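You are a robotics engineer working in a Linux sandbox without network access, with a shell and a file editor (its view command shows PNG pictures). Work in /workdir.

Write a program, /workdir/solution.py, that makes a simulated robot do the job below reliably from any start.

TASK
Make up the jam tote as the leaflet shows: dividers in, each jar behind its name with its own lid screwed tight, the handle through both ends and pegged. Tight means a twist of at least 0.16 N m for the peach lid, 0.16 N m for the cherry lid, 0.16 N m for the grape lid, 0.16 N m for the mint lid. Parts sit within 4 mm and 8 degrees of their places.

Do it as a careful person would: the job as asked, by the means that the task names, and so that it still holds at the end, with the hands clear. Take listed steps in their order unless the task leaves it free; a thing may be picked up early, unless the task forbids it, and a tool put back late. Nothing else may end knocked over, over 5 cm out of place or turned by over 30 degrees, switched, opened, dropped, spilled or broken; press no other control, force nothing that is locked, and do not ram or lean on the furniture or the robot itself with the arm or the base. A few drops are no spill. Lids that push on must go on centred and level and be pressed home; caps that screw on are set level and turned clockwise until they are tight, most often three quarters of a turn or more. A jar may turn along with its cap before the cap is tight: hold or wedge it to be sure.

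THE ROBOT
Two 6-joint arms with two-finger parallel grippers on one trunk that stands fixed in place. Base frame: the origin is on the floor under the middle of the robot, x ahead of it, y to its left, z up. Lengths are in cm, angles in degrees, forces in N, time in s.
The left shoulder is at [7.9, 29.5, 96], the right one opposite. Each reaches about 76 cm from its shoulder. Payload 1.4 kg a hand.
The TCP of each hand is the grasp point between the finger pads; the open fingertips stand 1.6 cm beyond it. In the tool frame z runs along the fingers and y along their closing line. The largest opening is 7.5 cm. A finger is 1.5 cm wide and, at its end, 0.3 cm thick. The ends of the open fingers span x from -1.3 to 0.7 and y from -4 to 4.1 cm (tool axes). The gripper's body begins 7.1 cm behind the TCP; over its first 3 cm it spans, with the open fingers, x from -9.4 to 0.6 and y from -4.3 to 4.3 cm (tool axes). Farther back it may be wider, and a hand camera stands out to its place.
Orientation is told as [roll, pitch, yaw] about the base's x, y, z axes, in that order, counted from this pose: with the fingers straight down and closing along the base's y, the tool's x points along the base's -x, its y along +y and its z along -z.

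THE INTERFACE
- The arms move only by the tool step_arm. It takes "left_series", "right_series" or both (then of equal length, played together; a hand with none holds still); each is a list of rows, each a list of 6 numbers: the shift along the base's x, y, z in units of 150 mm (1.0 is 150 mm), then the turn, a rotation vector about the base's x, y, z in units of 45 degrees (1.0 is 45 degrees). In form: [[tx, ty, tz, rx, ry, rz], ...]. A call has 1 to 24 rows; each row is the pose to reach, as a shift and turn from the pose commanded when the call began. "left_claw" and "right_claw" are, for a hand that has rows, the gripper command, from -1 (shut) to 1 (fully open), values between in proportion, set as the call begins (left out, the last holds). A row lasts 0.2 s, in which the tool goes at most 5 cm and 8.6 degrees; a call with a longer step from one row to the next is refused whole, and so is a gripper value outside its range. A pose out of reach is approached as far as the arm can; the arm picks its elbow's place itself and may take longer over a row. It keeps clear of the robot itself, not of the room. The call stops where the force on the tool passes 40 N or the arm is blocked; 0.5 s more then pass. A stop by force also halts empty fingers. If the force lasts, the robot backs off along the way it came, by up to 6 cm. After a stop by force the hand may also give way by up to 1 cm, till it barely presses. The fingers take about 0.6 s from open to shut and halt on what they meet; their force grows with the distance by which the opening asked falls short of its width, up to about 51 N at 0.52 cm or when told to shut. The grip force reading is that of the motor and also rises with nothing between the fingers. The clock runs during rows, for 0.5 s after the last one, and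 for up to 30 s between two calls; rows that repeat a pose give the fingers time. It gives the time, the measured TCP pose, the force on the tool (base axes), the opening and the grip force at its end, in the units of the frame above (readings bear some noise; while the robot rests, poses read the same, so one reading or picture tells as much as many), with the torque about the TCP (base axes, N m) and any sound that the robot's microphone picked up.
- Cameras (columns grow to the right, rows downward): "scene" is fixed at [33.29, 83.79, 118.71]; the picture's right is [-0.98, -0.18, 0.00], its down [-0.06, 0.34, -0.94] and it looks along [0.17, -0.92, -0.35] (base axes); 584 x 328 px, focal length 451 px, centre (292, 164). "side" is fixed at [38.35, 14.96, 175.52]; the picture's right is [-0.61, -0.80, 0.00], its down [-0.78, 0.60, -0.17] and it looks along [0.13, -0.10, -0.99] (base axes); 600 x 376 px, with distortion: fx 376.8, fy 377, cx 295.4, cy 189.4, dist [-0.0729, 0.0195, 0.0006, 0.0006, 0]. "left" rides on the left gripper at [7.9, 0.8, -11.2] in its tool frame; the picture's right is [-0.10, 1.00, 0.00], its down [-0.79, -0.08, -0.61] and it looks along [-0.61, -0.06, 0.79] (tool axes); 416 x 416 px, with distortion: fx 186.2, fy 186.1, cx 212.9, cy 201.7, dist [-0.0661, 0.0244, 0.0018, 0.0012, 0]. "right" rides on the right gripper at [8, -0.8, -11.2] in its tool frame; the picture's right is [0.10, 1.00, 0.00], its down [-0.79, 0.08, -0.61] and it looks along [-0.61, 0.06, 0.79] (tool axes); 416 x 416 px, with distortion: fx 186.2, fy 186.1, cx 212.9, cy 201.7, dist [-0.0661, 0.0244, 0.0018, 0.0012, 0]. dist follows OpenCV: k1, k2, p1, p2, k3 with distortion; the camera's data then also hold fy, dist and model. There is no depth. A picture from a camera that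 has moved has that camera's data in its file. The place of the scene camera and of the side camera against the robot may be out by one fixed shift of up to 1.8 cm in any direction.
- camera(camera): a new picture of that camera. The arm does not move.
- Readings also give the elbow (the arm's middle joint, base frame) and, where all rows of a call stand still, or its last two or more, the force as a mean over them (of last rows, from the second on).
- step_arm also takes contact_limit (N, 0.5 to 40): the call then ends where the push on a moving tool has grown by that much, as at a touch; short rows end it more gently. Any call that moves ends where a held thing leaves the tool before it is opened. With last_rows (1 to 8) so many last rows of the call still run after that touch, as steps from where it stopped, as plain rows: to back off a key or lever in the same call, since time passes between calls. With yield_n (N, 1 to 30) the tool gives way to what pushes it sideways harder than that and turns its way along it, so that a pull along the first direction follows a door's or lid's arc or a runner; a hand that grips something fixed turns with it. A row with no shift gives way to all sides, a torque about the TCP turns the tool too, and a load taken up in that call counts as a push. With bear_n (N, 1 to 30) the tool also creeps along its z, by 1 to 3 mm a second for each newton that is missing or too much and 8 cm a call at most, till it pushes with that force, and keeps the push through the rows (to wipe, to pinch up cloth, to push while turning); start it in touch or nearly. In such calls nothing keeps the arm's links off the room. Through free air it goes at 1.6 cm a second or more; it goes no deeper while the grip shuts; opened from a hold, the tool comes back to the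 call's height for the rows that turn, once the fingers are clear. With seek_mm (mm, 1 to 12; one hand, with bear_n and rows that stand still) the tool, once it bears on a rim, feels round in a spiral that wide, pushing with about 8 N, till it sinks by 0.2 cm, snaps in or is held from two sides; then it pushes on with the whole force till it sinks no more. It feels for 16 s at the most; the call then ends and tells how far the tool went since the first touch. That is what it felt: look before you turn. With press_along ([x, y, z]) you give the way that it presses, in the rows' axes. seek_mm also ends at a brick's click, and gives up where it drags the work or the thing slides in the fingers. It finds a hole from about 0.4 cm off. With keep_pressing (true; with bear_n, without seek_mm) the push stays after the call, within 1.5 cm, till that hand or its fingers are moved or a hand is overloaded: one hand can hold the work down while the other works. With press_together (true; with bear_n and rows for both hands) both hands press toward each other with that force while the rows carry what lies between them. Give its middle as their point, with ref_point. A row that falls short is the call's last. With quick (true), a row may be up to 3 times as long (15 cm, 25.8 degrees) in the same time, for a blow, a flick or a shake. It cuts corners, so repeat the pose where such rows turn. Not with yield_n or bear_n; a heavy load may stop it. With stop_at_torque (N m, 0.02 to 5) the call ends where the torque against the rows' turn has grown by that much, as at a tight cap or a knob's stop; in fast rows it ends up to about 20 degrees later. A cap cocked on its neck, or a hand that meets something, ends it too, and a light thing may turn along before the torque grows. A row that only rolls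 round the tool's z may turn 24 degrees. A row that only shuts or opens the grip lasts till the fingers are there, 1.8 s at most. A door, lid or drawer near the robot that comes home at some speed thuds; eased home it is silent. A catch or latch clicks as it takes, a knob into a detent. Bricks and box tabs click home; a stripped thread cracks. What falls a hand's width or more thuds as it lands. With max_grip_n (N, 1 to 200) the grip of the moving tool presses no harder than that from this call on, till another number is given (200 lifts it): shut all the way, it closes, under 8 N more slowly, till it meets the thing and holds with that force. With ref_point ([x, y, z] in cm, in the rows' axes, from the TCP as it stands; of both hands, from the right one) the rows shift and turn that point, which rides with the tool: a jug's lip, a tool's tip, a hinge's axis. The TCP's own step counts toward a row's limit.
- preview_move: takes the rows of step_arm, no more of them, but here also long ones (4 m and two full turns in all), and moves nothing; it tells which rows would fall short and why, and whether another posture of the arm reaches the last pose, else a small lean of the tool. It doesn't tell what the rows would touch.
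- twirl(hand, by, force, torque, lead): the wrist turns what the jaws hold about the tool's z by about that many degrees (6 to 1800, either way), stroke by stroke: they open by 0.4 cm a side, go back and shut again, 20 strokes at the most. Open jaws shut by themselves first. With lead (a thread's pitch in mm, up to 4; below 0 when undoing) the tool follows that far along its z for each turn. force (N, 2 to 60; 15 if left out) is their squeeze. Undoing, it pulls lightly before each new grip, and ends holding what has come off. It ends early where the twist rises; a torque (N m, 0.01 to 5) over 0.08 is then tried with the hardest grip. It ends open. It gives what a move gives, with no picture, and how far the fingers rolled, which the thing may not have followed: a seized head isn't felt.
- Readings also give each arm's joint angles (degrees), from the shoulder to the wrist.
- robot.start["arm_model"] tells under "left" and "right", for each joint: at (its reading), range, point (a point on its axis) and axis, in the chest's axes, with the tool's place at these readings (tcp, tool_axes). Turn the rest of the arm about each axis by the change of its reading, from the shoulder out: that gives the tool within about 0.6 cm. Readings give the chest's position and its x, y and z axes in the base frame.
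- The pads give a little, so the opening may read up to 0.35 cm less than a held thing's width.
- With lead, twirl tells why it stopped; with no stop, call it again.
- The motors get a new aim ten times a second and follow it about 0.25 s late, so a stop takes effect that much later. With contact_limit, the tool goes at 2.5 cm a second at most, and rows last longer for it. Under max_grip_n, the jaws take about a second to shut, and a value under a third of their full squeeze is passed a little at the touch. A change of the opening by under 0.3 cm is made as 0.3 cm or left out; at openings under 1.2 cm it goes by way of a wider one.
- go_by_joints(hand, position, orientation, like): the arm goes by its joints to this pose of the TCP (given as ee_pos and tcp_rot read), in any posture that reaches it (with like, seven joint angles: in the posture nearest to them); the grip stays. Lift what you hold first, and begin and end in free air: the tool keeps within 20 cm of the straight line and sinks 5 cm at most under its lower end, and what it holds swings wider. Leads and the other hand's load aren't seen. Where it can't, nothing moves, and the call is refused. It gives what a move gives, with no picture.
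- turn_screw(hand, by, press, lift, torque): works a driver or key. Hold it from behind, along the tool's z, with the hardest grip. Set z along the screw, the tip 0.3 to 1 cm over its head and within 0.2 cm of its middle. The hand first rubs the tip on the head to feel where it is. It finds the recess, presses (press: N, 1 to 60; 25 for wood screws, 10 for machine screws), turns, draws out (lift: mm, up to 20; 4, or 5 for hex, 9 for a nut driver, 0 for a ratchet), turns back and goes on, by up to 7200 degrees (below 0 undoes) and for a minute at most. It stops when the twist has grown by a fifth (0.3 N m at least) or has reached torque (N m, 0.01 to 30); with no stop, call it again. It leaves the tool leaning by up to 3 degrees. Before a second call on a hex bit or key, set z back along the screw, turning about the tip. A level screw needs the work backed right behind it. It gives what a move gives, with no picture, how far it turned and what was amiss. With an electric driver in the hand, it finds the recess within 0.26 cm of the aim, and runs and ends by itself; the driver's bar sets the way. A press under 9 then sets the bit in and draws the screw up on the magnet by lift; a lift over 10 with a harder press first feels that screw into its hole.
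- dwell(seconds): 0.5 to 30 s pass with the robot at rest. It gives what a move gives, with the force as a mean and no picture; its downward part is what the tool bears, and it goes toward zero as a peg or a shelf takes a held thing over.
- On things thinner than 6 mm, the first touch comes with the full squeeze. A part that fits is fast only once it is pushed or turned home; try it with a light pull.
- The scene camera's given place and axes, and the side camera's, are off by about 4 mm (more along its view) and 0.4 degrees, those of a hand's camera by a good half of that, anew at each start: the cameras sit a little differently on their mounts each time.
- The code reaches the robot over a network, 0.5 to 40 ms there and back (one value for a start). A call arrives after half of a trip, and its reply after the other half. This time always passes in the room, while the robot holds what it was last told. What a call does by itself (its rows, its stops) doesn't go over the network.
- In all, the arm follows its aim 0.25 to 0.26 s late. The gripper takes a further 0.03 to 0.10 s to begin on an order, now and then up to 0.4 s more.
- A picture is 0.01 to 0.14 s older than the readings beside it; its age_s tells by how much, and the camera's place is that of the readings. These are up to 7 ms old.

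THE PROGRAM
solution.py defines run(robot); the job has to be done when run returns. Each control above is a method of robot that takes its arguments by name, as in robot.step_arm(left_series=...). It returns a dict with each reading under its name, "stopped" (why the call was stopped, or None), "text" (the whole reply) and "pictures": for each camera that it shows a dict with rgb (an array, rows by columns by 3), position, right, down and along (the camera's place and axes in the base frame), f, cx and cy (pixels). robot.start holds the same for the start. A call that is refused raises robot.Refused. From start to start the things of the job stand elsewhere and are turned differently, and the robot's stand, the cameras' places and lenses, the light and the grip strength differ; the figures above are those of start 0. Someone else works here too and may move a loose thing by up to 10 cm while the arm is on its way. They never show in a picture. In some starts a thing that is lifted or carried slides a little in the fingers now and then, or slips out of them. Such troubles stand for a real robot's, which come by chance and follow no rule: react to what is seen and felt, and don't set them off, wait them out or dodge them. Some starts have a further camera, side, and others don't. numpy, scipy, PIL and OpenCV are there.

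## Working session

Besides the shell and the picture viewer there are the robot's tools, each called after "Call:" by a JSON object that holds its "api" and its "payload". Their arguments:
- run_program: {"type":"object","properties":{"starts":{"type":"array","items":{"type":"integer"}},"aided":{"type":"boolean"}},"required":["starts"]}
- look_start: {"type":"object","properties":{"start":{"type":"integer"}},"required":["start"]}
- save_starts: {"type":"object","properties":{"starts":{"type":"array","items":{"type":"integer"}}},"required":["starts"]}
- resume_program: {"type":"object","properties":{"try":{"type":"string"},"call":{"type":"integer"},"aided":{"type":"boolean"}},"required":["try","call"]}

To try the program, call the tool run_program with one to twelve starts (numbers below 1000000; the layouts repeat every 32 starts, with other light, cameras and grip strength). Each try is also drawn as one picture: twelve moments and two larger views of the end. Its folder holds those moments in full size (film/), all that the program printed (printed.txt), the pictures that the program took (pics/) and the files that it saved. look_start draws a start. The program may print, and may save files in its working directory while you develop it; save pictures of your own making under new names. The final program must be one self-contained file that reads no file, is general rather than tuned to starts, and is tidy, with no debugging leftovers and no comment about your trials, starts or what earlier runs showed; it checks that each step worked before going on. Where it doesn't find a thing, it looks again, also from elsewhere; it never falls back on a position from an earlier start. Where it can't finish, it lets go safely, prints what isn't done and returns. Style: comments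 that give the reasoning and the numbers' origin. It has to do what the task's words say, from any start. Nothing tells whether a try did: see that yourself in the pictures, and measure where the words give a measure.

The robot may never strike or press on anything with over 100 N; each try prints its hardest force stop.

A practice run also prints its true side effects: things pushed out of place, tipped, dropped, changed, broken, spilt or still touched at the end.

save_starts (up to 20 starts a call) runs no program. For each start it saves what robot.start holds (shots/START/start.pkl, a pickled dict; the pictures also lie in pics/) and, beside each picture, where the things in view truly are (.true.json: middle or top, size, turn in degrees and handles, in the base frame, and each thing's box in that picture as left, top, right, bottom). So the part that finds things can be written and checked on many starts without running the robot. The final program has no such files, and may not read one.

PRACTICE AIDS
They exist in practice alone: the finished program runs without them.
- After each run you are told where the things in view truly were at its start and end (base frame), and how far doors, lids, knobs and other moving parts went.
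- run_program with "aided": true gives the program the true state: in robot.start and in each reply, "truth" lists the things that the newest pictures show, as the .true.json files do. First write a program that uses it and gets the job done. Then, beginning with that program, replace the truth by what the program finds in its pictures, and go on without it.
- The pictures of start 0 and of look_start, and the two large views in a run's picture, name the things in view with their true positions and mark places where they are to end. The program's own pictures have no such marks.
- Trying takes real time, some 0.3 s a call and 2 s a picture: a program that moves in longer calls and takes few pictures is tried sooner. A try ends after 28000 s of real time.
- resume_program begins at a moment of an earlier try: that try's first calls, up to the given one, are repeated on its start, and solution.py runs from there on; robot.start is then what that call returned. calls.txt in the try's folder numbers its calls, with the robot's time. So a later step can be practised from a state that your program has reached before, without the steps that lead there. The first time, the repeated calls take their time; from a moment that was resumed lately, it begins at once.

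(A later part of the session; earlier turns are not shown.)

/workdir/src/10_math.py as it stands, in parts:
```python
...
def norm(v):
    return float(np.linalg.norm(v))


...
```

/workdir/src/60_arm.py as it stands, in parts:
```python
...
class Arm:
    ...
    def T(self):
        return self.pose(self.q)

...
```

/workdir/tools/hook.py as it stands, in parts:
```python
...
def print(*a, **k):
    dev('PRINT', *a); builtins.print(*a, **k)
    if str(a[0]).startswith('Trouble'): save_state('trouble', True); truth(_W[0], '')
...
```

```bash
cd /workdir
cut -c1-330 runs/034_start111/dev.txt | head -50; cut -c1-260 runs/034_start111/moves.txt | tail -22; cat runs/034_start111/calls.txt | tail -28 | tr '\n' ';'
```

```text
[7] look True 0.1s l 0.73/252 [-0.44 -1.16  0.39]
[8] look True 0.1s r 0.84/202 [ 0.56 -0.62 -0.02]
[10] look True 0.1s l 0.75/257 [ 0.03  0.15 -0.07]
[12] look True 0.1s r 0.77/258 [ 0.61  0.44 -0.02]
[12] survey calls 12 5.2s 
[14] travel calls 1 0.0s left at [-23.76  41.65  26.2 ] course -12 tilt 15 q [  7. -92.  85.  88.   8.  20.] err [ 0.06 -0.04  0.05]
[15] travel calls 1 0.0s right at [-14.16   7.46   6.62] course 0 tilt 50 q [ 48. -61. 104.   6.  32.  34.] err [ 0.13 -0.03 -0.05]
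[16] look True 0.3s r 0.81/1310 [ 0.14 -0.09 -0.05] | divider 0.76/20 [0.16 0.14 0.   0.   0.01 1.14]
[18] look True 0.3s r 0.73/1213 [0.02 0.03 0.01] | divider 0.84/34 [ 0.02 -0.01  0.    0.    0.01  0.01]
[18] settle calls 0 0.0s (True, array([ 0.02, -0.08, -0.13, -0.08, -0.32, -0.11]))
[19] STOPPED stopped in row 1 (right hand): the force on the tool passed its limit at 709 N (the readings are from after the stop); the commanded pose is now the measured one
[19] TEXT ['heard: thud']
[20] TEXT ['heard: thud, thud, thud, thud']
[20] pick TROUBLE the fingers missed the divider
[20] PRINT Trouble (put the left divider in): the fingers missed the divider
[20] STATE trouble
[20] TRUTH divider [45.5, -1.5, 76.4] yaw -90.0 tilt 0; divider [45.5, -6.5, 76.4] yaw -90.0 tilt 0; peach jam jar [59.6, 14.6, 77.4] yaw 100.0 tilt 0; cherry jam jar [45.0, 13.5, 77.4] yaw -90.0 tilt 0; grape jam jar [52.0, 9.9, 77.4] yaw 68.0 tilt 0; mint jam jar [67.5, 7.5, 77.4] yaw -90.0 tilt 0; handle bar [67.5, -13.0, 76.
[23] travel calls 1 0.0s left at [-7.86 22.12 20.43] course -12 tilt 29 q [-12. -54.  53.  75.  24.  -6.] err [0.05 0.15 0.1 ]
[24] look True 0.3s l 0.70/954 [-0.16  0.32 -0.08] | tote 0.62/364 [-0.02  0.06 -0.    0.02  0.   -0.08]
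[24] recover calls 4 0.5s 
[25] TEXT ['right hand out of reach, approached as far as the arm can: row 1 (row 1: joint 4 at its end (1 is at the shoulder); short by 4.4 cm and 7.0 degrees)']
[25] travel TROUBLE the right arm was stopped: None
[25] PRINT Trouble (put the left divider in): the right arm was stopped: None
[25] STATE trouble
[25] TRUTH divider [78.9, 152.4, 77.1] yaw 117.0 tilt 90; divider [45.5, -6.6, 76.4] yaw -90.0 tilt 0; peach jam jar [59.6, 14.5, 77.4] yaw 100.0 tilt 0; cherry jam jar [45.0, 13.3, 77.4] yaw -90.0 tilt 0; grape jam jar [52.0, 9.8, 77.4] yaw 68.0 tilt 0; mint jam jar [67.5, 7.5, 77.4] yaw -90.0 tilt 0; handle bar [67.5, -13.0, 7
[26] look True 0.3s l 0.69/964 [ 0.02  0.08 -0.  ] | tote 0.62/366 [ 0.   -0.02  0.    0.01 -0.04 -0.02]
[26] recover calls 1 0.5s 
[27] TEXT ['right hand out of reach, approached as far as the arm can: row 1 (row 1: joint 4 at its end (1 is at the shoulder); short by 0.9 cm and 1.0 degrees)']
[27] travel TROUBLE the right arm was stopped: None
[27] PRINT Trouble (put the left divider in): the right arm was stopped: None
[27] STATE trouble
[27] TRUTH divider [78.9, 152.4, 77.1] yaw 117.0 tilt 90; divider [45.5, -6.6, 76.4] yaw -90.0 tilt 0; peach jam jar [59.6, 14.5, 77.4] yaw 100.0 tilt 0; cherry jam jar [45.0, 13.3, 77.4] yaw -90.0 tilt 0; grape jam jar [52.0, 9.8, 77.4] yaw 68.0 tilt 0; mint jam jar [67.5, 7.5, 77.4] yaw -90.0 tilt 0; handle bar [67.5, -13.0, 7
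[28] look True 0.3s l 0.69/968 [-0.01  0.01  0.02] | tote 0.62/371 [-0.    0.01  0.   -0.01 -0.    0.03]
[28] recover calls 1 0.4s 
[29] TEXT ['right hand out of reach, approached as far as the arm can: row 1 (row 1: joint 4 at its end (1 is at the shoulder); short by 0.9 cm and 1.0 degrees)']
[29] travel TROUBLE the right arm was stopped: None
[29] PRINT Trouble (put the left divider in): the right arm was stopped: None
[29] STATE trouble
[29] TRUTH divider [78.9, 152.4, 77.1] yaw 117.0 tilt 90; divider [45.5, -6.6, 76.4] yaw -90.0 tilt 0; peach jam jar [59.6, 14.5, 77.4] yaw 100.0 tilt 0; cherry jam jar [45.0, 13.3, 77.4] yaw -90.0 tilt 0; grape jam jar [52.0, 9.8, 77.4] yaw 68.0 tilt 0; mint jam jar [67.5, 7.5, 77.4] yaw -90.0 tilt 0; handle bar [67.5, -13.0, 7
[30] look True 0.2s l 0.69/972 [0.   0.01 0.  ] | tote 0.62/372 [-0.01  0.   -0.   -0.    0.08 -0.04]
[30] recover calls 1 0.4s 
[31] TEXT ['right hand out of reach, approached as far as the arm can: row 1 (row 1: joint 4 at its end (1 is at the shoulder); short by 0.8 cm and 1.0 degrees)']
[31] travel TROUBLE the right arm was stopped: None
[31] PRINT Trouble (put the left divider in): the right arm was stopped: None
[31] STATE trouble
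[31] TRUTH divider [78.9, 152.4, 77.1] yaw 117.0 tilt 90; divider [45.5, -6.6, 76.4] yaw -90.0 tilt 0; peach jam jar [59.6, 14.5, 77.4] yaw 100.0 tilt 0; cherry jam jar [45.0, 13.3, 77.4] yaw -90.0 tilt 0; grape jam jar [52.0, 9.8, 77.4] yaw 68.0 tilt 0; mint jam jar [67.5, 7.5, 77.4] yaw -90.0 tilt 0; handle bar [67.5, -13.0, 7
[32] look True 0.2s l 0.69/963 [-0.01  0.    0.01] | tote 0.61/363 [0.   0.02 0.   0.01 0.01 0.02]
[32] recover calls 1 0.4s 
[33] TEXT ['right hand out of reach, approached as far as the arm can: row 1 (row 1: joint 4 at its end (1 is at the shoulder); short by 0.9 cm and 1.0 degrees)']
[33] travel TROUBLE the right arm was stopped: None
[2] l q [-24.9 -67.1  55.1  89.8  -3.5 -16.7] asked [-47.42  16.18 -28.83  -0.23  -3.09 -38.17] first [-3.12  1.06 -1.9  -0.01 -0.2  -2.51] miss [-0.1   0.35 -0.16 -0.28 -0.07 -0.19] j - xyz miss [ 0.16 -0.14 -0.14] F [-1.8  0.6 -1.4]
[5] r q [ 24.7 -66.8  54.6  90.7   3.1  16.6] asked [ 15.62  18.52 -30.7    0.25   4.34   7.47] first [ 2.16  2.56 -4.24  0.03  0.6   1.03] miss [-0.12  0.54 -0.55  0.64 -0.4   0.13] j - xyz miss [-0.05  0.03 -0.1 ] F [-3.  -1.5 -0.8]
[9] l q [-25.4 -60.3  59.1  73.5   2.3   1.2] asked [ -0.25   6.8    3.47 -15.8    5.79  17.93] first [-0.07  1.89  0.96 -4.39  1.61  4.98] miss [-0.11  0.    0.56 -0.4   0.11  0.03] j - xyz miss [-0.1  -0.08 -0.26] F [-0.8  0.1  1.4]
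[11] r q [  1.3 -73.2  76.9  65.2 -11.2 -23.5] asked [-23.37  -6.65  21.76 -25.29 -14.29 -39.86] first [-3.23 -0.92  3.01 -3.49 -1.97 -5.51] miss [-0.08  0.19  0.59 -0.27  0.04 -0.23] j - xyz miss [-0.15 -0.08 -0.41] F [2.5 0.7 0.5]
[14] l q [  6.9 -91.8  84.6  87.8   7.5  19.7] asked [ 32.21 -31.56  25.17  14.33   5.07  18.37] first [ 2.33 -2.28  1.82  1.04  0.37  1.33] miss [0.22 0.04 0.13 0.   0.15 0.08] j - xyz miss [-0.05  0.06 -0.08] F [1.9 0.4 1.6]
[15] r q [ 47.8 -60.7 104.3   6.   32.3  34.4] asked [ 46.65  12.73  27.42 -59.64  44.03  57.7 ] first [ 3.07  0.84  1.8  -3.92  2.9   3.79] miss [ 0.07 -0.14 -0.1   0.5  -0.31  0.26] j - xyz miss [-0.13  0.08  0.03] F [ 0.1 -0.4  0.6]
[17] r q [ 44.5 -52.  100.1  -0.9  29.6  30.2] asked [-3.22  8.68 -4.02 -7.23 -2.48 -4.18] first [-0.47  1.18 -0.44 -1.12 -0.34 -0.61] miss [-0.03  0.05 -0.16  0.28 -0.21 -0.02] j - xyz miss [-0.02  0.03 -0.03] F [-2.5 -1.   0.9]
[22] l q [  7.4 -88.4  76.6  92.6   7.9  19.8] asked [-0.27  4.08 -8.56  4.44 -0.07 -0.27] first [-0.08  1.1  -2.3   1.2  -0.02 -0.08] miss [ 0.29 -0.09  0.31  0.1   0.    0.25] j - xyz miss [-0.16  0.15 -0.1 ] F [-1.1  0.6 -1.9]
[23] l q [-12.  -54.1  53.4  75.   24.3  -6.4] asked [-19.08  34.22 -23.22 -17.6   16.79 -26.17] first [-1.53  2.74 -1.86 -1.41  1.34 -2.09] miss [-0.3   0.08  0.01 -0.04 -0.34 -0.  ] j - xyz miss [-0.05 -0.14 -0.11] F [-3.1  1.6 -0.6]
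[25] r q [ 51.7 -62.9  88.2 -75.4  11.3  53. ] asked [-56.21 -38.81   5.13 157.31 -16.2  -66.31] first [-2.03 -1.4   0.19  5.68 -0.59 -2.4 ] miss [  55.99   38.9    -5.09 -157.3    16.3    66.27] j - xyz miss [10.94 44.95 23.75] F [-0.3  0.   0.8]
[27] r q [ 51.7 -62.9  88.2 -75.5  11.3  53. ] asked [-55.99 -38.9    5.09 157.3  -16.3  -66.27] first [-2.02 -1.41  0.18  5.68 -0.59 -2.39] miss [  55.98   38.93   -5.08 -157.33   16.29   66.28] j - xyz miss [10.95 44.95 23.73] F [-0.1 -0.2  0.6]
[29] r q [ 51.7 -62.8  88.2 -75.5  11.3  53. ] asked [-55.98 -38.93   5.08 157.33 -16.29 -66.28] first [-2.13 -1.48  0.19  5.99 -0.62 -2.52] miss [  55.96   38.97   -5.07 -157.38   16.28   66.28] j - xyz miss [10.96 44.95 23.7 ] F [-0.4 -0.4 -0.1]
[31] r q [ 51.7 -62.8  88.3 -75.5  11.2  53. ] asked [-55.96 -38.97   5.07 157.38 -16.28 -66.28] first [-2.13 -1.48  0.19  5.99 -0.62 -2.52] miss [  55.93   38.96   -5.03 -157.35   16.2    66.26] j - xyz miss [10.97 44.95 23.68] F [ 0.   0.4 -0.2]
[33] r q [ 51.7 -62.9  88.3 -75.4  11.3  53. ] asked [-55.93 -38.96   5.03 157.35 -16.2  -66.26] first [-2.13 -1.48  0.19  5.99 -0.62 -2.52] miss [  55.94   38.92   -4.99 -157.28   16.27   66.26] j - xyz miss [10.98 44.95 23.66] F [-0.3  0.   1.1]
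[35] l q [  6.1 -91.4  85.5  86.7   7.2  19.2] asked [ 18.17 -37.45  32.2   11.67 -17.15  25.66] first [ 1.45 -3.    2.58  0.93 -1.37  2.05] miss [ 0.1   0.07  0.06  0.12 -0.09  0.01] j - xyz miss [-0.07  0.07 -0.06] F [2.6 0.5 0.2]
[36] r q [ 51.7 -62.7  88.3 -75.5  11.3  53. ] asked [-55.94 -39.06   4.99 157.4  -16.26 -66.27] first [-2.13 -1.49  0.19  5.99 -0.62 -2.52] miss [  55.93   39.06   -5.   -157.4    16.26   66.27] j - xyz miss [11.01 44.97 23.58] F [0.1 0.4 0.1]
9 10.1 s step_arm;10 10.2 s camera;11 12.7 s step_arm;12 12.8 s camera;13 19.3 s step_arm;14 22.9 s step_arm;15 26.7 s step_arm;16 26.7 s camera;17 29.5 s step_arm;18 29.6 s camera;19 30.7 s step_arm;20 32.6 s step_arm;21 33.4 s go_by_joints;22 35.1 s step_arm;23 38.6 s step_arm;24 38.6 s camera;25 39.6 s step_arm;26 39.9 s camera;27 40.9 s step_arm;28 41.1 s camera;29 42.1 s step_arm;30 42.3 s camera;31 43.4 s step_arm;32 43.5 s camera;33 44.5 s step_arm;34 45.3 s go_by_joints;35 48.6 s step_arm;36 49.4 s step_arm;
```

```bash
cd /workdir && ls runs/034_start111/film runs/034_start111/pics | head -40 | tr '\n' ' '; python3 - <<'EOF'
import cv2,numpy as np,glob
a=cv2.imread('runs/034_start111/look0018.jpg'); print(a.shape)
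fs=sorted(glob.glob('runs/034_start111/film/*'))
print(fs)
EOF
```

```text
runs/034_start111/film: 00_0s.png 01_5s.png 02_13s.png 03_13s.png 04_19s.png 05_27s.png 06_33s.png 07_39s.png 08_44s.png 09_44s.png 10_49s.png 11_49s.png  runs/034_start111/pics: 000_left.json 000_left.png 000_right.json 000_right.png 000_scene.json 000_scene.png 000_side.json 000_side.png 003_left.json 003_left.png 007_right.json 007_right.png 008_left.json 008_left.png 009_right.json 009_right.png 011_left.json 011_left.png 014_right.json 014_right.png 020_right.json 020_right.png 022_right.json 022_right.png 030_left.json (600, 832, 3)
['runs/034_start111/film/00_0s.png', 'runs/034_start111/film/01_5s.png', 'runs/034_start111/film/02_13s.png', 'runs/034_start111/film/03_13s.png', 'runs/034_start111/film/04_19s.png', 'runs/034_start111/film/05_27s.png', 'runs/034_start111/film/06_33s.png', 'runs/034_start111/film/07_39s.png', 'runs/034_start111/film/08_44s.png', 'runs/034_start111/film/09_44s.png', 'runs/034_start111/film/10_49s.png', 'runs/034_start111/film/11_49s.png']
```

View /workdir/runs/034_start111/look0018.jpg

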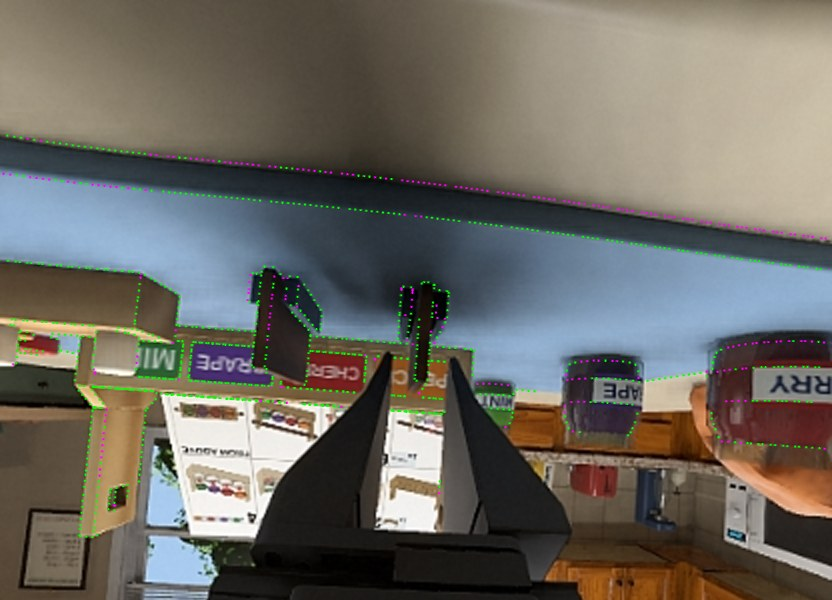

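```bash
cd /workdir && cat > solution.py <<'EOF'
def run(robot):
    z=[[0.0]*6]
    for i in range(12):
        r=robot.step_arm(right_series=z*7,right_claw=-1,max_grip_n=200)
        print(i,r['stopped'],r['right_finger_gap'],r['right_ft_force'],r['right_ee_pos'],r['right_gripper_force'])
        if r['stopped']: break
        r=robot.step_arm(right_series=z*4,right_claw=2*2.2/7.5-1)
EOF
grep -c . runs/034_start111/calls.txt; sed -n 17,20p runs/034_start111/calls.txt
```

```text
36
17 29.5 s step_arm
18 29.6 s camera
19 30.7 s step_arm
20 32.6 s step_arm
```

Call:
{"api": "resume_program", "payload": {"try": "034_start111", "call": 18}}

```text
start 111: the program ran to its end; ended at 74 s after 24 calls; force stops 0; side effects: none; picture: runs/035_start111/film.png
truly, at the start (base frame, cm): divider middle [45.5, -1.5, 76.4], turned -90.0 degrees; divider middle [45.5, -6.5, 76.4], turned -90.0 degrees; peach jam jar middle [59.6, 14.6, 77.4], turned 100.0 degrees; cherry jam jar middle [45.0, 13.5, 77.4], turned -90.0 degrees; grape jam jar middle [52.0, 9.9, 77.4], turned 68.0 degrees; mint jam jar middle [67.5, 7.5, 77.4], turned -90.0 degrees; handle bar middle [67.5, -13.0, 76.6], turned -90.0 degrees; handle peg middle [45.5, -12.8, 76.6], turned -90.0 degrees; handle peg middle [45.5, -17.2, 76.6], turned -90.0 degrees; peach lid middle [53.0, -26.0, 75.4], turned -90.0 degrees; cherry lid middle [61.0, -31.5, 75.4], turned -90.0 degrees; grape lid middle [46.2, -24.4, 75.4], turned -158.0 degrees; mint lid middle [45.5, -31.8, 75.4], turned -90.0 degrees; wooden tote middle [56.0, -9.0, 81.1], turned -90.0 degrees; prep board middle [56.0, -9.0, 75.4], turned -90.0 degrees; orange t-shirt middle [61.1, 34.3, 77.2], its own corners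 (two of the hem, then the upper outer ends) [[61.6, 26.4, 74.1], [60.7, 33.6, 74.1], [70.9, 39.2, 74.1], [53.4, 28.8, 74.1]], the middle of its top edge [63.3, 42.7, 74.5], 21% lying open
truly, at the end (base frame, cm): divider middle [45.8, -1.5, 76.4], turned -89.0 degrees; divider middle [45.5, -6.5, 76.4], turned -90.0 degrees; peach jam jar middle [59.6, 14.6, 77.4], turned 100.0 degrees; cherry jam jar middle [45.0, 13.5, 77.4], turned -90.0 degrees; grape jam jar middle [52.0, 9.9, 77.4], turned 68.0 degrees; mint jam jar middle [67.5, 7.5, 77.4], turned -90.0 degrees; handle bar middle [67.5, -13.0, 76.6], turned -90.0 degrees; handle peg middle [45.5, -12.8, 76.6], turned -90.0 degrees; handle peg middle [45.5, -17.2, 76.6], turned -90.0 degrees; peach lid middle [53.0, -26.0, 75.4], turned -90.0 degrees; cherry lid middle [61.0, -31.5, 75.4], turned -90.0 degrees; grape lid middle [46.2, -24.4, 75.4], turned -158.0 degrees; mint lid middle [45.5, -31.8, 75.4], turned -90.0 degrees; wooden tote middle [56.0, -9.0, 81.1], turned -90.0 degrees; prep board middle [56.0, -9.0, 75.4], turned -90.0 degrees; orange t-shirt middle [61.1, 34.3, 77.2], its own corners (two of the hem, then the upper outer ends) [[61.6, 26.4, 74.1], [60.7, 33.6, 74.1], [70.9, 39.2, 74.1], [53.4, 28.8, 74.1]], the middle of its top edge [63.3, 42.7, 74.5], 21% lying open
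0 None 0.29 [-1.0, -1.6, 1.0] [44.79, -1.07, 78.65] 59.1
1 None 0.29 [-2.2, -2.9, 2.8] [44.84, -1.06, 78.66] 59.0
2 None 0.29 [-2.0, -0.9, 2.3] [44.92, -1.07, 78.69] 58.9
3 None 0.29 [-2.6, -1.6, 2.2] [44.94, -1.06, 78.69] 59.1
4 None 0.29 [-2.3, -0.4, 1.8] [44.98, -1.06, 78.69] 59.1
5 None 0.29 [-1.3, -1.5, 2.0] [45.03, -1.05, 78.68] 59.6
6 None 0.29 [-2.7, -2.2, 2.7] [45.05, -1.04, 78.68] 59.1
7 None 0.29 [-3.4, -2.1, 2.0] [45.02, -1.0, 78.68] 59.2
8 None 0.29 [-1.3, -1.7, 2.9] [45.11, -1.02, 78.73] 58.7
9 None 0.29 [-2.7, -1.5, 2.5] [45.12, -1.01, 78.73] 58.5
10 None 0.29 [-1.5, -2.2, 2.5] [45.14, -1.0, 78.72] 58.9
11 None 0.29 [-2.1, -1.8, 3.1] [45.16, -1.0, 78.72] 58.6
```

```bash
cd /workdir && cat > solution.py <<'EOF'
import numpy as np
def run(robot):
    rng=np.random.default_rng(3); z=[[0.0]*6]
    p0=np.array(robot.step_arm(right_series=z)['right_ee_pos']); p=p0; cum=np.zeros(6); out=[]
    for i in range(160):
        want=np.r_[np.clip(cum[:3]+0.5*(p0-p),-1.5,1.5)*[1,0,1]+[0,rng.uniform(-0.75,0.75),0],0,0,rng.uniform(-2.5,2.5)]
        d=(want-cum)/[15,15,15,45,45,45]; cum=want
        r=robot.step_arm(right_series=z*2+[d.tolist()]*3,right_claw=2*2.2/7.5-1); p=np.array(r['right_ee_pos'])
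        r=robot.step_arm(right_series=z*3,right_claw=-1,max_grip_n=200)
        out.append((round(p[1]-p0[1],2),r['right_finger_gap']))
        if r['stopped'] or r['right_finger_gap']<0.15: print(i,r['stopped'],r['right_ee_pos']); break
    print(len(out),np.percentile(np.array(out),[0,10,50,90,100],axis=0).T)
EOF
```

```text
(no output)
```

Call:
{"api": "resume_program", "payload": {"try": "034_start111", "call": 18}}

```text
start 111: the program ran to its end; ended at 95 s after 43 calls; force stops 1, the hardest at 40 N; side effects: w divider is still touched; picture: runs/036_start111/film.png
truly, at the start (base frame, cm): divider middle [45.5, -1.5, 76.4], turned -90.0 degrees; divider middle [45.5, -6.5, 76.4], turned -90.0 degrees; peach jam jar middle [59.6, 14.6, 77.4], turned 100.0 degrees; cherry jam jar middle [45.0, 13.5, 77.4], turned -90.0 degrees; grape jam jar middle [52.0, 9.9, 77.4], turned 68.0 degrees; mint jam jar middle [67.5, 7.5, 77.4], turned -90.0 degrees; handle bar middle [67.5, -13.0, 76.6], turned -90.0 degrees; handle peg middle [45.5, -12.8, 76.6], turned -90.0 degrees; handle peg middle [45.5, -17.2, 76.6], turned -90.0 degrees; peach lid middle [53.0, -26.0, 75.4], turned -90.0 degrees; cherry lid middle [61.0, -31.5, 75.4], turned -90.0 degrees; grape lid middle [46.2, -24.4, 75.4], turned -158.0 degrees; mint lid middle [45.5, -31.8, 75.4], turned -90.0 degrees; wooden tote middle [56.0, -9.0, 81.1], turned -90.0 degrees; prep board middle [56.0, -9.0, 75.4], turned -90.0 degrees; orange t-shirt middle [61.1, 34.3, 77.2], its own corners (two of the hem, then the upper outer ends) [[61.6, 26.4, 74.1], [60.7, 33.6, 74.1], [70.9, 39.2, 74.1], [53.4, 28.8, 74.1]], the middle of its top edge [63.3, 42.7, 74.5], 21% lying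 open
truly, at the end (base frame, cm): divider middle [45.7, -1.5, 76.4], turned -89.0 degrees; divider middle [45.5, -6.5, 76.4], turned -90.0 degrees; peach jam jar middle [59.6, 14.6, 77.4], turned 100.0 degrees; cherry jam jar middle [45.0, 13.5, 77.4], turned -90.0 degrees; grape jam jar middle [52.0, 9.9, 77.4], turned 68.0 degrees; mint jam jar middle [67.5, 7.5, 77.4], turned -90.0 degrees; handle bar middle [67.5, -13.0, 76.6], turned -90.0 degrees; handle peg middle [45.5, -12.8, 76.6], turned -90.0 degrees; handle peg middle [45.5, -17.2, 76.6], turned -90.0 degrees; peach lid middle [53.0, -26.0, 75.4], turned -90.0 degrees; cherry lid middle [61.0, -31.5, 75.4], turned -90.0 degrees; grape lid middle [46.2, -24.4, 75.4], turned -158.0 degrees; mint lid middle [45.5, -31.8, 75.4], turned -90.0 degrees; wooden tote middle [56.0, -9.0, 81.1], turned -90.0 degrees; prep board middle [56.0, -9.0, 75.4], turned -90.0 degrees; orange t-shirt middle [61.1, 34.3, 77.2], its own corners (two of the hem, then the upper outer ends) [[61.6, 26.4, 74.1], [60.7, 33.6, 74.1], [70.9, 39.2, 74.1], [53.4, 28.8, 74.1]], the middle of its top edge [63.3, 42.7, 74.5], 21% lying open
20 stopped in row 1 (right hand): the force on the tool passed its limit at 40 N (the readings are from after the stop); the commanded pose is now the measured one [44.84, -0.9, 79.14]
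21 [[-0.66 -0.35  0.02  0.37  0.39]
 [ 0.29  0.29  0.29  0.32  1.54]]
```

```bash
cd /workdir && cat > solution.py <<'EOF'
import numpy as np
def run(robot):
    rng=np.random.default_rng(4); z=[[0.0]*6]
    p0=np.array(robot.step_arm(right_series=z)['right_ee_pos']); p=p0; cum=np.zeros(6); out=[]
    for i in range(170):
        want=np.r_[np.clip(cum[:3]+0.5*(p0-p),-1.5,1.5)*[1,0,1]+[0,rng.uniform(-0.5,0.5),0],0,0,rng.uniform(-2,2)]
        d=(want-cum)/[15,15,15,45,45,45]; cum=want
        r=robot.step_arm(right_series=z*2+[d.tolist()]*3,right_claw=2*2.2/7.5-1); p=np.array(r['right_ee_pos'])
        r=robot.step_arm(right_series=z*3,right_claw=-1,max_grip_n=200)
        out.append((round(p[1]-p0[1],2),r['right_finger_gap'],np.linalg.norm(r['right_ee_pos']-p)))
        if r['stopped'] or out[-1][2]>0.4: print(i,p-p0,(r['stopped'] or '')[:90],r['right_ee_pos']-p,r['right_finger_gap'],'heard' in r['text'])
        if r['stopped']: cum=np.r_[r['right_ee_pos']-p0,0,0,0]
        if r['right_finger_gap']<0.15 or out[-1][2]>3: break
    print(len(out),np.percentile(np.array(out),[0,10,50,90,100],axis=0).T.round(2))
EOF
```

```text
(no output)
```

Call:
{"api": "resume_program", "payload": {"try": "034_start111", "call": 18}}

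```text
start 111: the program ran to its end; ended at 552 s after 341 calls; force stops 0; side effects: w divider is still touched; picture: runs/037_start111/film.png
truly, at the start (base frame, cm): divider middle [45.5, -1.5, 76.4], turned -90.0 degrees; divider middle [45.5, -6.5, 76.4], turned -90.0 degrees; peach jam jar middle [59.6, 14.6, 77.4], turned 100.0 degrees; cherry jam jar middle [45.0, 13.5, 77.4], turned -90.0 degrees; grape jam jar middle [52.0, 9.9, 77.4], turned 68.0 degrees; mint jam jar middle [67.5, 7.5, 77.4], turned -90.0 degrees; handle bar middle [67.5, -13.0, 76.6], turned -90.0 degrees; handle peg middle [45.5, -12.8, 76.6], turned -90.0 degrees; handle peg middle [45.5, -17.2, 76.6], turned -90.0 degrees; peach lid middle [53.0, -26.0, 75.4], turned -90.0 degrees; cherry lid middle [61.0, -31.5, 75.4], turned -90.0 degrees; grape lid middle [46.2, -24.4, 75.4], turned -158.0 degrees; mint lid middle [45.5, -31.8, 75.4], turned -90.0 degrees; wooden tote middle [56.0, -9.0, 81.1], turned -90.0 degrees; prep board middle [56.0, -9.0, 75.4], turned -90.0 degrees; orange t-shirt middle [61.1, 34.3, 77.2], its own corners (two of the hem, then the upper outer ends) [[61.6, 26.4, 74.1], [60.7, 33.6, 74.1], [70.9, 39.2, 74.1], [53.4, 28.8, 74.1]], the middle of its top edge [63.3, 42.7, 74.5], 21% lying open
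truly, at the end (base frame, cm): divider middle [46.8, -1.4, 76.4], turned -89.0 degrees; divider middle [45.5, -6.4, 76.4], turned -90.0 degrees; peach jam jar middle [59.6, 14.6, 77.4], turned 100.0 degrees; cherry jam jar middle [45.0, 13.6, 77.4], turned -90.0 degrees; grape jam jar middle [52.0, 10.0, 77.4], turned 68.0 degrees; mint jam jar middle [67.5, 7.5, 77.4], turned -90.0 degrees; handle bar middle [67.5, -13.0, 76.6], turned -90.0 degrees; handle peg middle [45.5, -12.7, 76.6], turned -90.0 degrees; handle peg middle [45.5, -17.1, 76.6], turned -90.0 degrees; peach lid middle [53.0, -25.9, 75.4], turned -90.0 degrees; cherry lid middle [61.0, -31.4, 75.4], turned -90.0 degrees; grape lid middle [46.2, -24.3, 75.4], turned -158.0 degrees; mint lid middle [45.5, -31.7, 75.4], turned -90.0 degrees; wooden tote middle [56.0, -9.0, 81.1], turned -90.0 degrees; prep board middle [56.0, -9.0, 75.4], turned -90.0 degrees; orange t-shirt middle [61.1, 34.3, 77.2], its own corners (two of the hem, then the upper outer ends) [[61.6, 26.4, 74.1], [60.7, 33.6, 74.1], [70.9, 39.2, 74.1], [53.4, 28.8, 74.1]], the middle of its top edge [63.3, 42.7, 74.5], 21% lying open
1 [0.44 0.59 0.06]  [ 0.01 -0.4  -0.04] 0.29 False
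98 [0.26 0.71 0.2 ]  [ 0.09 -0.66 -0.13] 0.32 False
101 [-0.09  0.65 -0.05]  [-0.07 -0.48 -0.09] 0.29 False
104 [ 0.02  0.48 -0.08]  [ 0.01 -0.44 -0.13] 0.32 False
148 [-0.02  0.51 -0.18]  [-0.02 -0.4  -0.07] 0.32 False
170 [[-0.31 -0.15  0.14  0.4   0.71]
 [ 0.29  0.29  0.29  0.32  1.5 ]
 [ 0.    0.01  0.08  0.28  0.68]]
```

```bash
cd /workdir; grep -v "TRUTH\|STATE" runs/034_start108/dev.txt | awk -F'[][]' '$2>=62 && $2<=100' | cut -c1-230; echo; awk -F'[][]' '$2>=66 && $2<=84' runs/034_start108/moves.txt | cut -c1-270
```

```text
[65] settle calls 4 0.1s (True, array([ 0.04, -0.06,  0.05, -0.74,  0.19, -0.21]))
[66] dipped [-0.08  0.14  2.92  0.47  0.3   0.26] 3.1999999999999997
[67] felt [-0.09 -0.07  2.57 -0.06  0.48 -0.2 ] 3.1999999999999997
[67] set_in calls 15 2.6s 
[68] press_home calls 1 0.0s (np.True_, array([ 0.03, -0.02,  0.02, -0.27,  0.07, -0.02]))
[72] look True 0.9s r 0.82/1612 [0.01 0.01 0.02] l 0.84/1370 [0.01 0.03 0.02] | tote 0.84/1977 [-0.04 -0.05 -0.01 -0.03 -0.05 -0.17] | divider 0.92/16 [-0.06 -0.07 -0.04  0.32  0.04  0.3 ]
[72] verify divider [ 0.03 -0.04 -0.01] 0.17797893510944549 (0.9205800435388098, 16)
[74] travel calls 1 0.0s left at [-25.2  40.8  26.2] course -10 tilt 15 q [  5. -99.  91.  83.   5.  14.] err [ 0.01  0.02 -0.05]
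[76] travel calls 2 0.2s right at [ 2.95 22.08  7.68] course 35 tilt 55 q [ 41. -26.  41.  15.   6.   5.] err [-0.13 -0.17 -0.24]
[77] look True 0.2s r 0.71/335 [-0.02 -0.01 -0.01] | peach jar 0.75/51 [ 0.    0.02  0.   -0.    0.01  0.  ]
[79] look True 0.2s r 0.65/291 [ 0.02 -0.06  0.01] | peach jar 0.74/39 [-0.01 -0.    0.   -0.02 -0.01  0.  ]
[79] settle calls 0 0.0s (True, array([ 0.07,  0.1 , -0.01,  0.17, -0.02, -0.06]))
[81] STOPPED stopped in row 5 (right hand): the arm was blocked; the commanded pose is now the measured one
[81] pick TROUBLE the move with the peach jar went wrong: stopped in row 5 (right hand): the arm was blocked; the commanded pose is now the measured one
[81] PRINT Trouble (put the peach jar behind its name): the move with the peach jar went wrong: stopped in row 5 (right hand): the arm was blocked; the commanded pose is now the measured one
[86] travel calls 2 0.1s left at [-8.67 24.68 13.47] course -32 tilt 52 q [ -9. -75. 110.   7.  27.   3.] err [-0.01 -0.06  0.03]
[87] look True 0.3s l 0.73/919 [-0.1  -0.11  0.05] | tote 0.70/281 [-0.02 -0.05  0.   -0.04 -0.05  0.07]
[87] recover calls 6 0.5s 
[89] STOPPED stopped in row 4 (right hand): the arm was blocked; the commanded pose is now the measured one
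[89] travel TROUBLE the move with the peach jar went wrong: stopped in row 4 (right hand): the arm was blocked; the commanded pose is now the measured one
[89] PRINT Trouble (put the peach jar behind its name): the move with the peach jar went wrong: stopped in row 4 (right hand): the arm was blocked; the commanded pose is now the measured one
[91] look True 0.2s l 0.74/918 [0.04 0.06 0.  ] | tote 0.73/283 [-0.04  0.03  0.01  0.05 -0.05  0.03]
[91] recover calls 2 0.4s 
[93] STOPPED stopped in row 5 (right hand): the arm was blocked; the commanded pose is now the measured one
[93] travel TROUBLE the move with the peach jar went wrong: stopped in row 5 (right hand): the arm was blocked; the commanded pose is now the measured one
[93] PRINT Trouble (put the peach jar behind its name): the move with the peach jar went wrong: stopped in row 5 (right hand): the arm was blocked; the commanded pose is now the measured one
[95] look True 0.3s l 0.76/920 [-0.01 -0.01 -0.01] | tote 0.79/281 [ 0.03  0.01 -0.   -0.04 -0.01 -0.07]
[95] recover calls 2 0.3s 
[97] travel calls 2 0.7s right at [-0.42  5.78 12.22] course 65 tilt 54 q [ 22. -50.  74.  18. -33. -28.] err [0.05 0.01 0.05]
[98] look True 0.3s r 0.72/1083 [ 0.   -0.05  0.03] | tote 0.72/447 [ 0.05 -0.04 -0.02  0.03  0.07  0.06] | peach jar 0.72/77 [ 0.08 -0.    0.1  -1.44  0.95 -0.05]
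[100] travel calls 2 0.0s left at [-4.9  17.    7.14] course 30 tilt 24 q [-22. -49.  74.  40.   1. -56.] err [ 0.05 -0.03  0.03]

[66] r q [ 23.2 -55.3 102.5 -13.3  18.1  14.9] asked [0.   1.17 0.   0.   0.   0.  ] first [0.   1.17 0.   0.   0.   0.  ] miss [ 0.13 -0.32 -0.01 -0.28  0.1   0.  ] j 010000 xyz miss [0.13 0.15 0.35] F [-0.5 -0.8  2.1]
[67] r q [ 23.2 -54.8 102.3 -13.3  18.7  14.8] asked [ 0.07  0.23  0.05 -0.45  0.6  -0.25] first [ 0.06 -0.75 -0.13  0.71  0.59 -0.26] miss [-0.04  0.33 -0.2   0.41  0.05  0.21] j - xyz miss [-0.06 -0.07 -0.27] F [ 2.9  0.  -1.1]
[68] r q [ 23.3 -50.2 102.7 -18.7  18.9  14.5] asked [ 0.09  4.58  0.63 -5.73 -0.01 -0.17] first [ 0.02  0.93  0.19 -1.22 -0.   -0.04] miss [ 0.03  0.02 -0.23  0.34  0.17 -0.14] j - xyz miss [ 0.04 -0.02  0.02] F [0.2 0.1 1.9]
[70] r q [ 23.2 -59.7 100.9  -7.2  19.   14.4] asked [-0.11 -9.81 -1.76 11.52 -0.09 -0.07] first [-0.02 -1.46 -0.06  1.51 -0.01 -0.01] miss [-0.1   0.21 -0.01  0.03  0.02 -0.13] j - xyz miss [-0.01 -0.12 -0.18] F [-0.3  0.3 -1.9]
[74] l q [  5.  -98.6  91.   82.9   5.3  13.6] asked [ 35.4  -44.1   21.38  55.23   0.56  15.34] first [ 1.71 -2.13  1.03  2.67  0.03  0.74] miss [ 0.06 -0.08 -0.01  0.03  0.15  0.22] j - xyz miss [-0.01  0.    0.03] F [ 1.6 -0.1  1.5]
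[75] r q [ 23.  -64.4  98.1   0.3  18.9  14.3] asked [-0.06 -4.72 -2.49  7.18 -0.05 -0.04] first [-0.01 -1.06 -0.43  1.48 -0.01 -0.01] miss [-0.05  0.22 -0.19  0.2  -0.04  0.03] j - xyz miss [ 0.02 -0.02 -0.12] F [ 0.4 -0.3 -2. ]
[76] r q [ 41.3 -25.6  41.2  15.2   5.7   5. ] asked [ 18.34  38.82 -56.8   15.43 -12.96  -9.28] first [ 1.51  1.79 -4.26  2.32 -0.7  -0.49] miss [-0.03 -0.02 -0.09 -0.52 -0.2  -0.07] j - xyz miss [0.14 0.15 0.24] F [-3.5 -3.5  1.7]
[78] r q [ 40.4 -19.9  34.6  17.    4.9   4.4] asked [-0.99  5.77 -7.14  2.06 -0.77 -0.37] first [-0.28  1.52 -1.8   0.47 -0.22 -0.1 ] miss [ 0.04 -0.12  0.52 -0.29  0.02 -0.16] j - xyz miss [-0.1  -0.04 -0.15] F [-4.5 -3.2  0.3]
[83] l q [  5.  -91.9  71.3  96.5   5.3  13.2] asked [ -0.28   6.64 -20.06  13.4   -0.07  -0.27] first [-0.04  0.74 -2.53  1.79 -0.01 -0.04] miss [ 0.02  0.16  0.11  0.08  0.02 -0.21] j - xyz miss [-0.03 -0.02 -0.12] F [-1.9  0.5 -3.4]
```

```bash
cd /workdir && grep -v "TRUTH\|STATE" runs/034_start108/dev.txt | awk -F'[][]' '$2>=140 && $2<=175' | cut -c1-230; grep "TRUTH" runs/034_start108/dev.txt | tail -1 | cut -c1-500
```

```text
[140] look True 0.7s l 0.87/782 [-0.03 -0.01 -0.07] r 0.87/1326 [-0.   -0.04  0.  ] | tote 0.87/859 [ 0.01  0.01  0.   -0.01  0.06 -0.03] | mint jar 0.67/133 [ 0.03  0.1  -0.02  0.52 -0.32 -0.02]
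[140] verify mint jar [0.12 0.12 0.02] 0.7479426606037791 (0.6661356909776319, 133)
[142] travel calls 1 0.2s left at [-3.66 17.29  9.19] course -25 tilt 55 q [-25. -60. 103.  -9.   2.  -1.] err [0.01 0.02 0.09]
[143] look True 0.9s l 0.77/984 [-0.03  0.03  0.02] | grape jar 0.39/104 [-0.    0.07 -0.    0.   -0.01  0.  ]
[144] look True 0.3s l 0.78/991 [-0.    0.01 -0.01]
[145] travel calls 1 0.0s left at [-25.2  40.8  26.2] course -10 tilt 15 q [  5. -99.  91.  83.   5.  14.] err [ 0.03  0.04 -0.08]
[146] travel calls 1 0.2s right at [-8.5  -2.77  7.57] course -20 tilt 25 q [ 25. -59.  88.  35.  12.  45.] err [-0.09 -0.15  0.02]
[147] look True 0.3s r 0.79/1583 [ 0.01 -0.01  0.01]
[148] travel calls 1 0.0s right at [-25.2 -23.2  26.2] course 10 tilt 15 q [  -6. -101.   92.   82.   -3.  -14.] err [ 0.05  0.03 -0.06]
[150] travel calls 2 0.1s left at [-8.2  12.36  8.21] course 1 tilt 43 q [-41. -51.  79.  32. -32. -30.] err [-0.03 -0.06  0.08]
[151] look True 0.3s l 0.80/1274 [-0.04  0.04 -0.05]
[152] travel calls 1 0.0s left at [-3.64 17.34  9.18] course -25 tilt 55 q [-25. -60. 103.  -9.   1.  -1.] err [ 0.04 -0.09  0.05]
[153] look True 0.9s l 0.78/972 [-0.02  0.03 -0.02] | grape jar 0.42/104 [ 0.    0.01  0.   -0.   -0.01 -0.  ]
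[155] look True 0.8s l 0.71/749 [0.01 0.   0.01] | grape jar 0.26/47 [ 0. -0.  0. -0.  0.  0.]
[155] pick TROUBLE the fingers do not get round the grape jar
[155] PRINT Trouble (put the grape jar behind its name): the fingers do not get round the grape jar
[158] travel calls 1 0.1s left at [-2.68  2.95 13.82] course -5 tilt 49 q [-43. -41.  51.  38. -28. -27.] err [0.13 0.12 0.16]
[159] look True 0.4s l 0.84/1642 [-0.01 -0.01  0.  ] | tote 0.85/1104 [ 0.    0.05  0.01 -0.08 -0.1  -0.04]
[159] recover calls 4 0.8s 
[160] travel calls 1 0.1s left at [-3.61 17.32  9.17] course -25 tilt 55 q [-25. -60. 103.  -9.   2.  -1.] err [ 0.    0.05 -0.07]
[161] look True 0.9s l 0.78/992 [0.02 0.01 0.03] | grape jar 0.41/105 [-0.01  0.03 -0.    0.01 -0.03 -0.  ]
[163] look True 0.8s l 0.70/733 [-0.   -0.03 -0.03] | grape jar 0.26/42 [-0.   -0.01 -0.   -0.   -0.   -0.  ]
[163] pick TROUBLE the fingers do not get round the grape jar
[163] PRINT Trouble (put the grape jar behind its name): the fingers do not get round the grape jar
[166] travel calls 1 0.2s left at [-3.71 -0.17 10.09] course -9 tilt 48 q [-41. -41.  63.  22. -12. -35.] err [ 0.04 -0.01  0.07]
[167] look True 0.4s l 0.83/1657 [-0.01 -0.05  0.05] | tote 0.83/1057 [ 0.01  0.04  0.01 -0.03 -0.18  0.09]
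[167] recover calls 4 0.9s 
[168] travel calls 1 0.5s left at [-3.63 17.35  9.17] course -25 tilt 55 q [-25. -60. 103.  -9.   2.  -1.] err [ 0.03 -0.02 -0.01]
[169] look True 0.9s l 0.78/986 [-0.    0.02 -0.  ] | grape jar 0.42/106 [ 0.    0.01  0.    0.02 -0.03  0.  ]
[171] look True 0.9s l 0.73/738 [-0.   -0.03 -0.01] | grape jar 0.30/44 [ 0. -0. -0.  0. -0.  0.]
[171] pick TROUBLE the fingers do not get round the grape jar
[171] PRINT Trouble (put the grape jar behind its name): the fingers do not get round the grape jar
[173] travel calls 1 0.1s left at [-6.22  2.89 10.49] course -59 tilt 46 q [-36. -48.  72.  21.  15.  17.] err [-0.   -0.07  0.02]
[174] look True 0.4s l 0.82/1490 [-0.02  0.    0.05] | tote 0.80/887 [-0.03  0.07  0.    0.04  0.15 -0.23]
[174] recover calls 3 0.8s 
[175] travel calls 1 0.1s left at [-3.63 17.36  9.17] course -25 tilt 55 q [-25. -60. 103.  -9.   1.  -1.] err [ 0.05 -0.03  0.05]
[202] TRUTH divider [55.9, -3.8, 77.0] yaw -90.0 tilt 0; divider [55.9, -14.4, 77.0] yaw -89.0 tilt 0; peach jam jar [55.9, -1.1, 78.0] yaw -60.0 tilt 0; cherry jam jar [45.0, 13.5, 77.4] yaw -90.0 tilt 0; grape jam jar [53.0, 8.0, 77.4] yaw -90.0 tilt 0; mint jam jar [56.0, -16.9, 78.0] yaw -109.0 tilt 0; handle bar [67.5, -13.0, 76.6] yaw -90.0 tilt 0; handle peg [45.5, -12.8, 76.6] yaw -90.0 tilt 0; handle peg [45.5, -17.2, 76.6] yaw -90.0 tilt 0; peach lid [53.3, -24.8, 75.4] yaw 101.0 tilt 
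```

```bash
cd /workdir && python3 - <<'EOF'
import cv2,numpy as np
ims=[cv2.imread(f'runs/034_start108/look{n:04d}.jpg') for n in (153,155,79)]
ims=[cv2.resize(i,None,fx=0.72,fy=0.72,interpolation=cv2.INTER_AREA) for i in ims]
cv2.imwrite('tmp/a.png',np.hstack(ims))
EOF
grep -n "mint jar\|peach jar" runs/034_start106/dev.txt | grep -v TRUTH | cut -c1-200 | sed -n 1,14p
```

```text
79:[135] look True 0.1s r 0.71/322 [-0.08 -0.13 -0.12] | peach jar 0.59/82 [ 0.05  0.04 -0.01 -0.01 -0.02 -0.  ]
80:[137] look True 0.1s r 0.57/288 [-0.12  0.02 -0.14] | peach jar 0.61/41 [ 0.   -0.01  0.01  0.    0.01  0.  ]
82:[149] pick TROUBLE the fingers do not get round the peach jar
83:[149] PRINT Trouble (put the peach jar behind its name): the fingers do not get round the peach jar
90:[155] look True 0.1s r 0.67/352 [-0.03  0.01 -0.02] | peach jar 0.56/110 [ 0.07  0.05 -0.    0.07 -0.06 -0.  ]
91:[157] look True 0.2s r 0.62/294 [ 0.02 -0.03  0.  ] | peach jar 0.67/44 [-0.01  0.01  0.    0.02 -0.04 -0.  ]
94:[169] pick TROUBLE the move with the peach jar went wrong: stopped in row 5 (right hand): the arm was blocked; the commanded pose is now the measured one
95:[169] PRINT Trouble (put the peach jar behind its name): the move with the peach jar went wrong: stopped in row 5 (right hand): the arm was blocked; the commanded pose is now the measured one
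104:[179] travel TROUBLE the move with the peach jar went wrong: stopped in row 4 (right hand): the arm was blocked; the commanded pose is now the measured one
105:[179] PRINT Trouble (put the peach jar behind its name): the move with the peach jar went wrong: stopped in row 4 (right hand): the arm was blocked; the commanded pose is now the measured one
111:[183] travel TROUBLE the move with the peach jar went wrong: stopped in row 4 (right hand): the arm was blocked; the commanded pose is now the measured one
112:[183] PRINT Trouble (put the peach jar behind its name): the move with the peach jar went wrong: stopped in row 4 (right hand): the arm was blocked; the commanded pose is now the measured one
118:[187] travel TROUBLE the move with the peach jar went wrong: stopped in row 5 (right hand): the arm was blocked; the commanded pose is now the measured one
119:[187] PRINT Trouble (put the peach jar behind its name): the move with the peach jar went wrong: stopped in row 5 (right hand): the arm was blocked; the commanded pose is now the measured one
```

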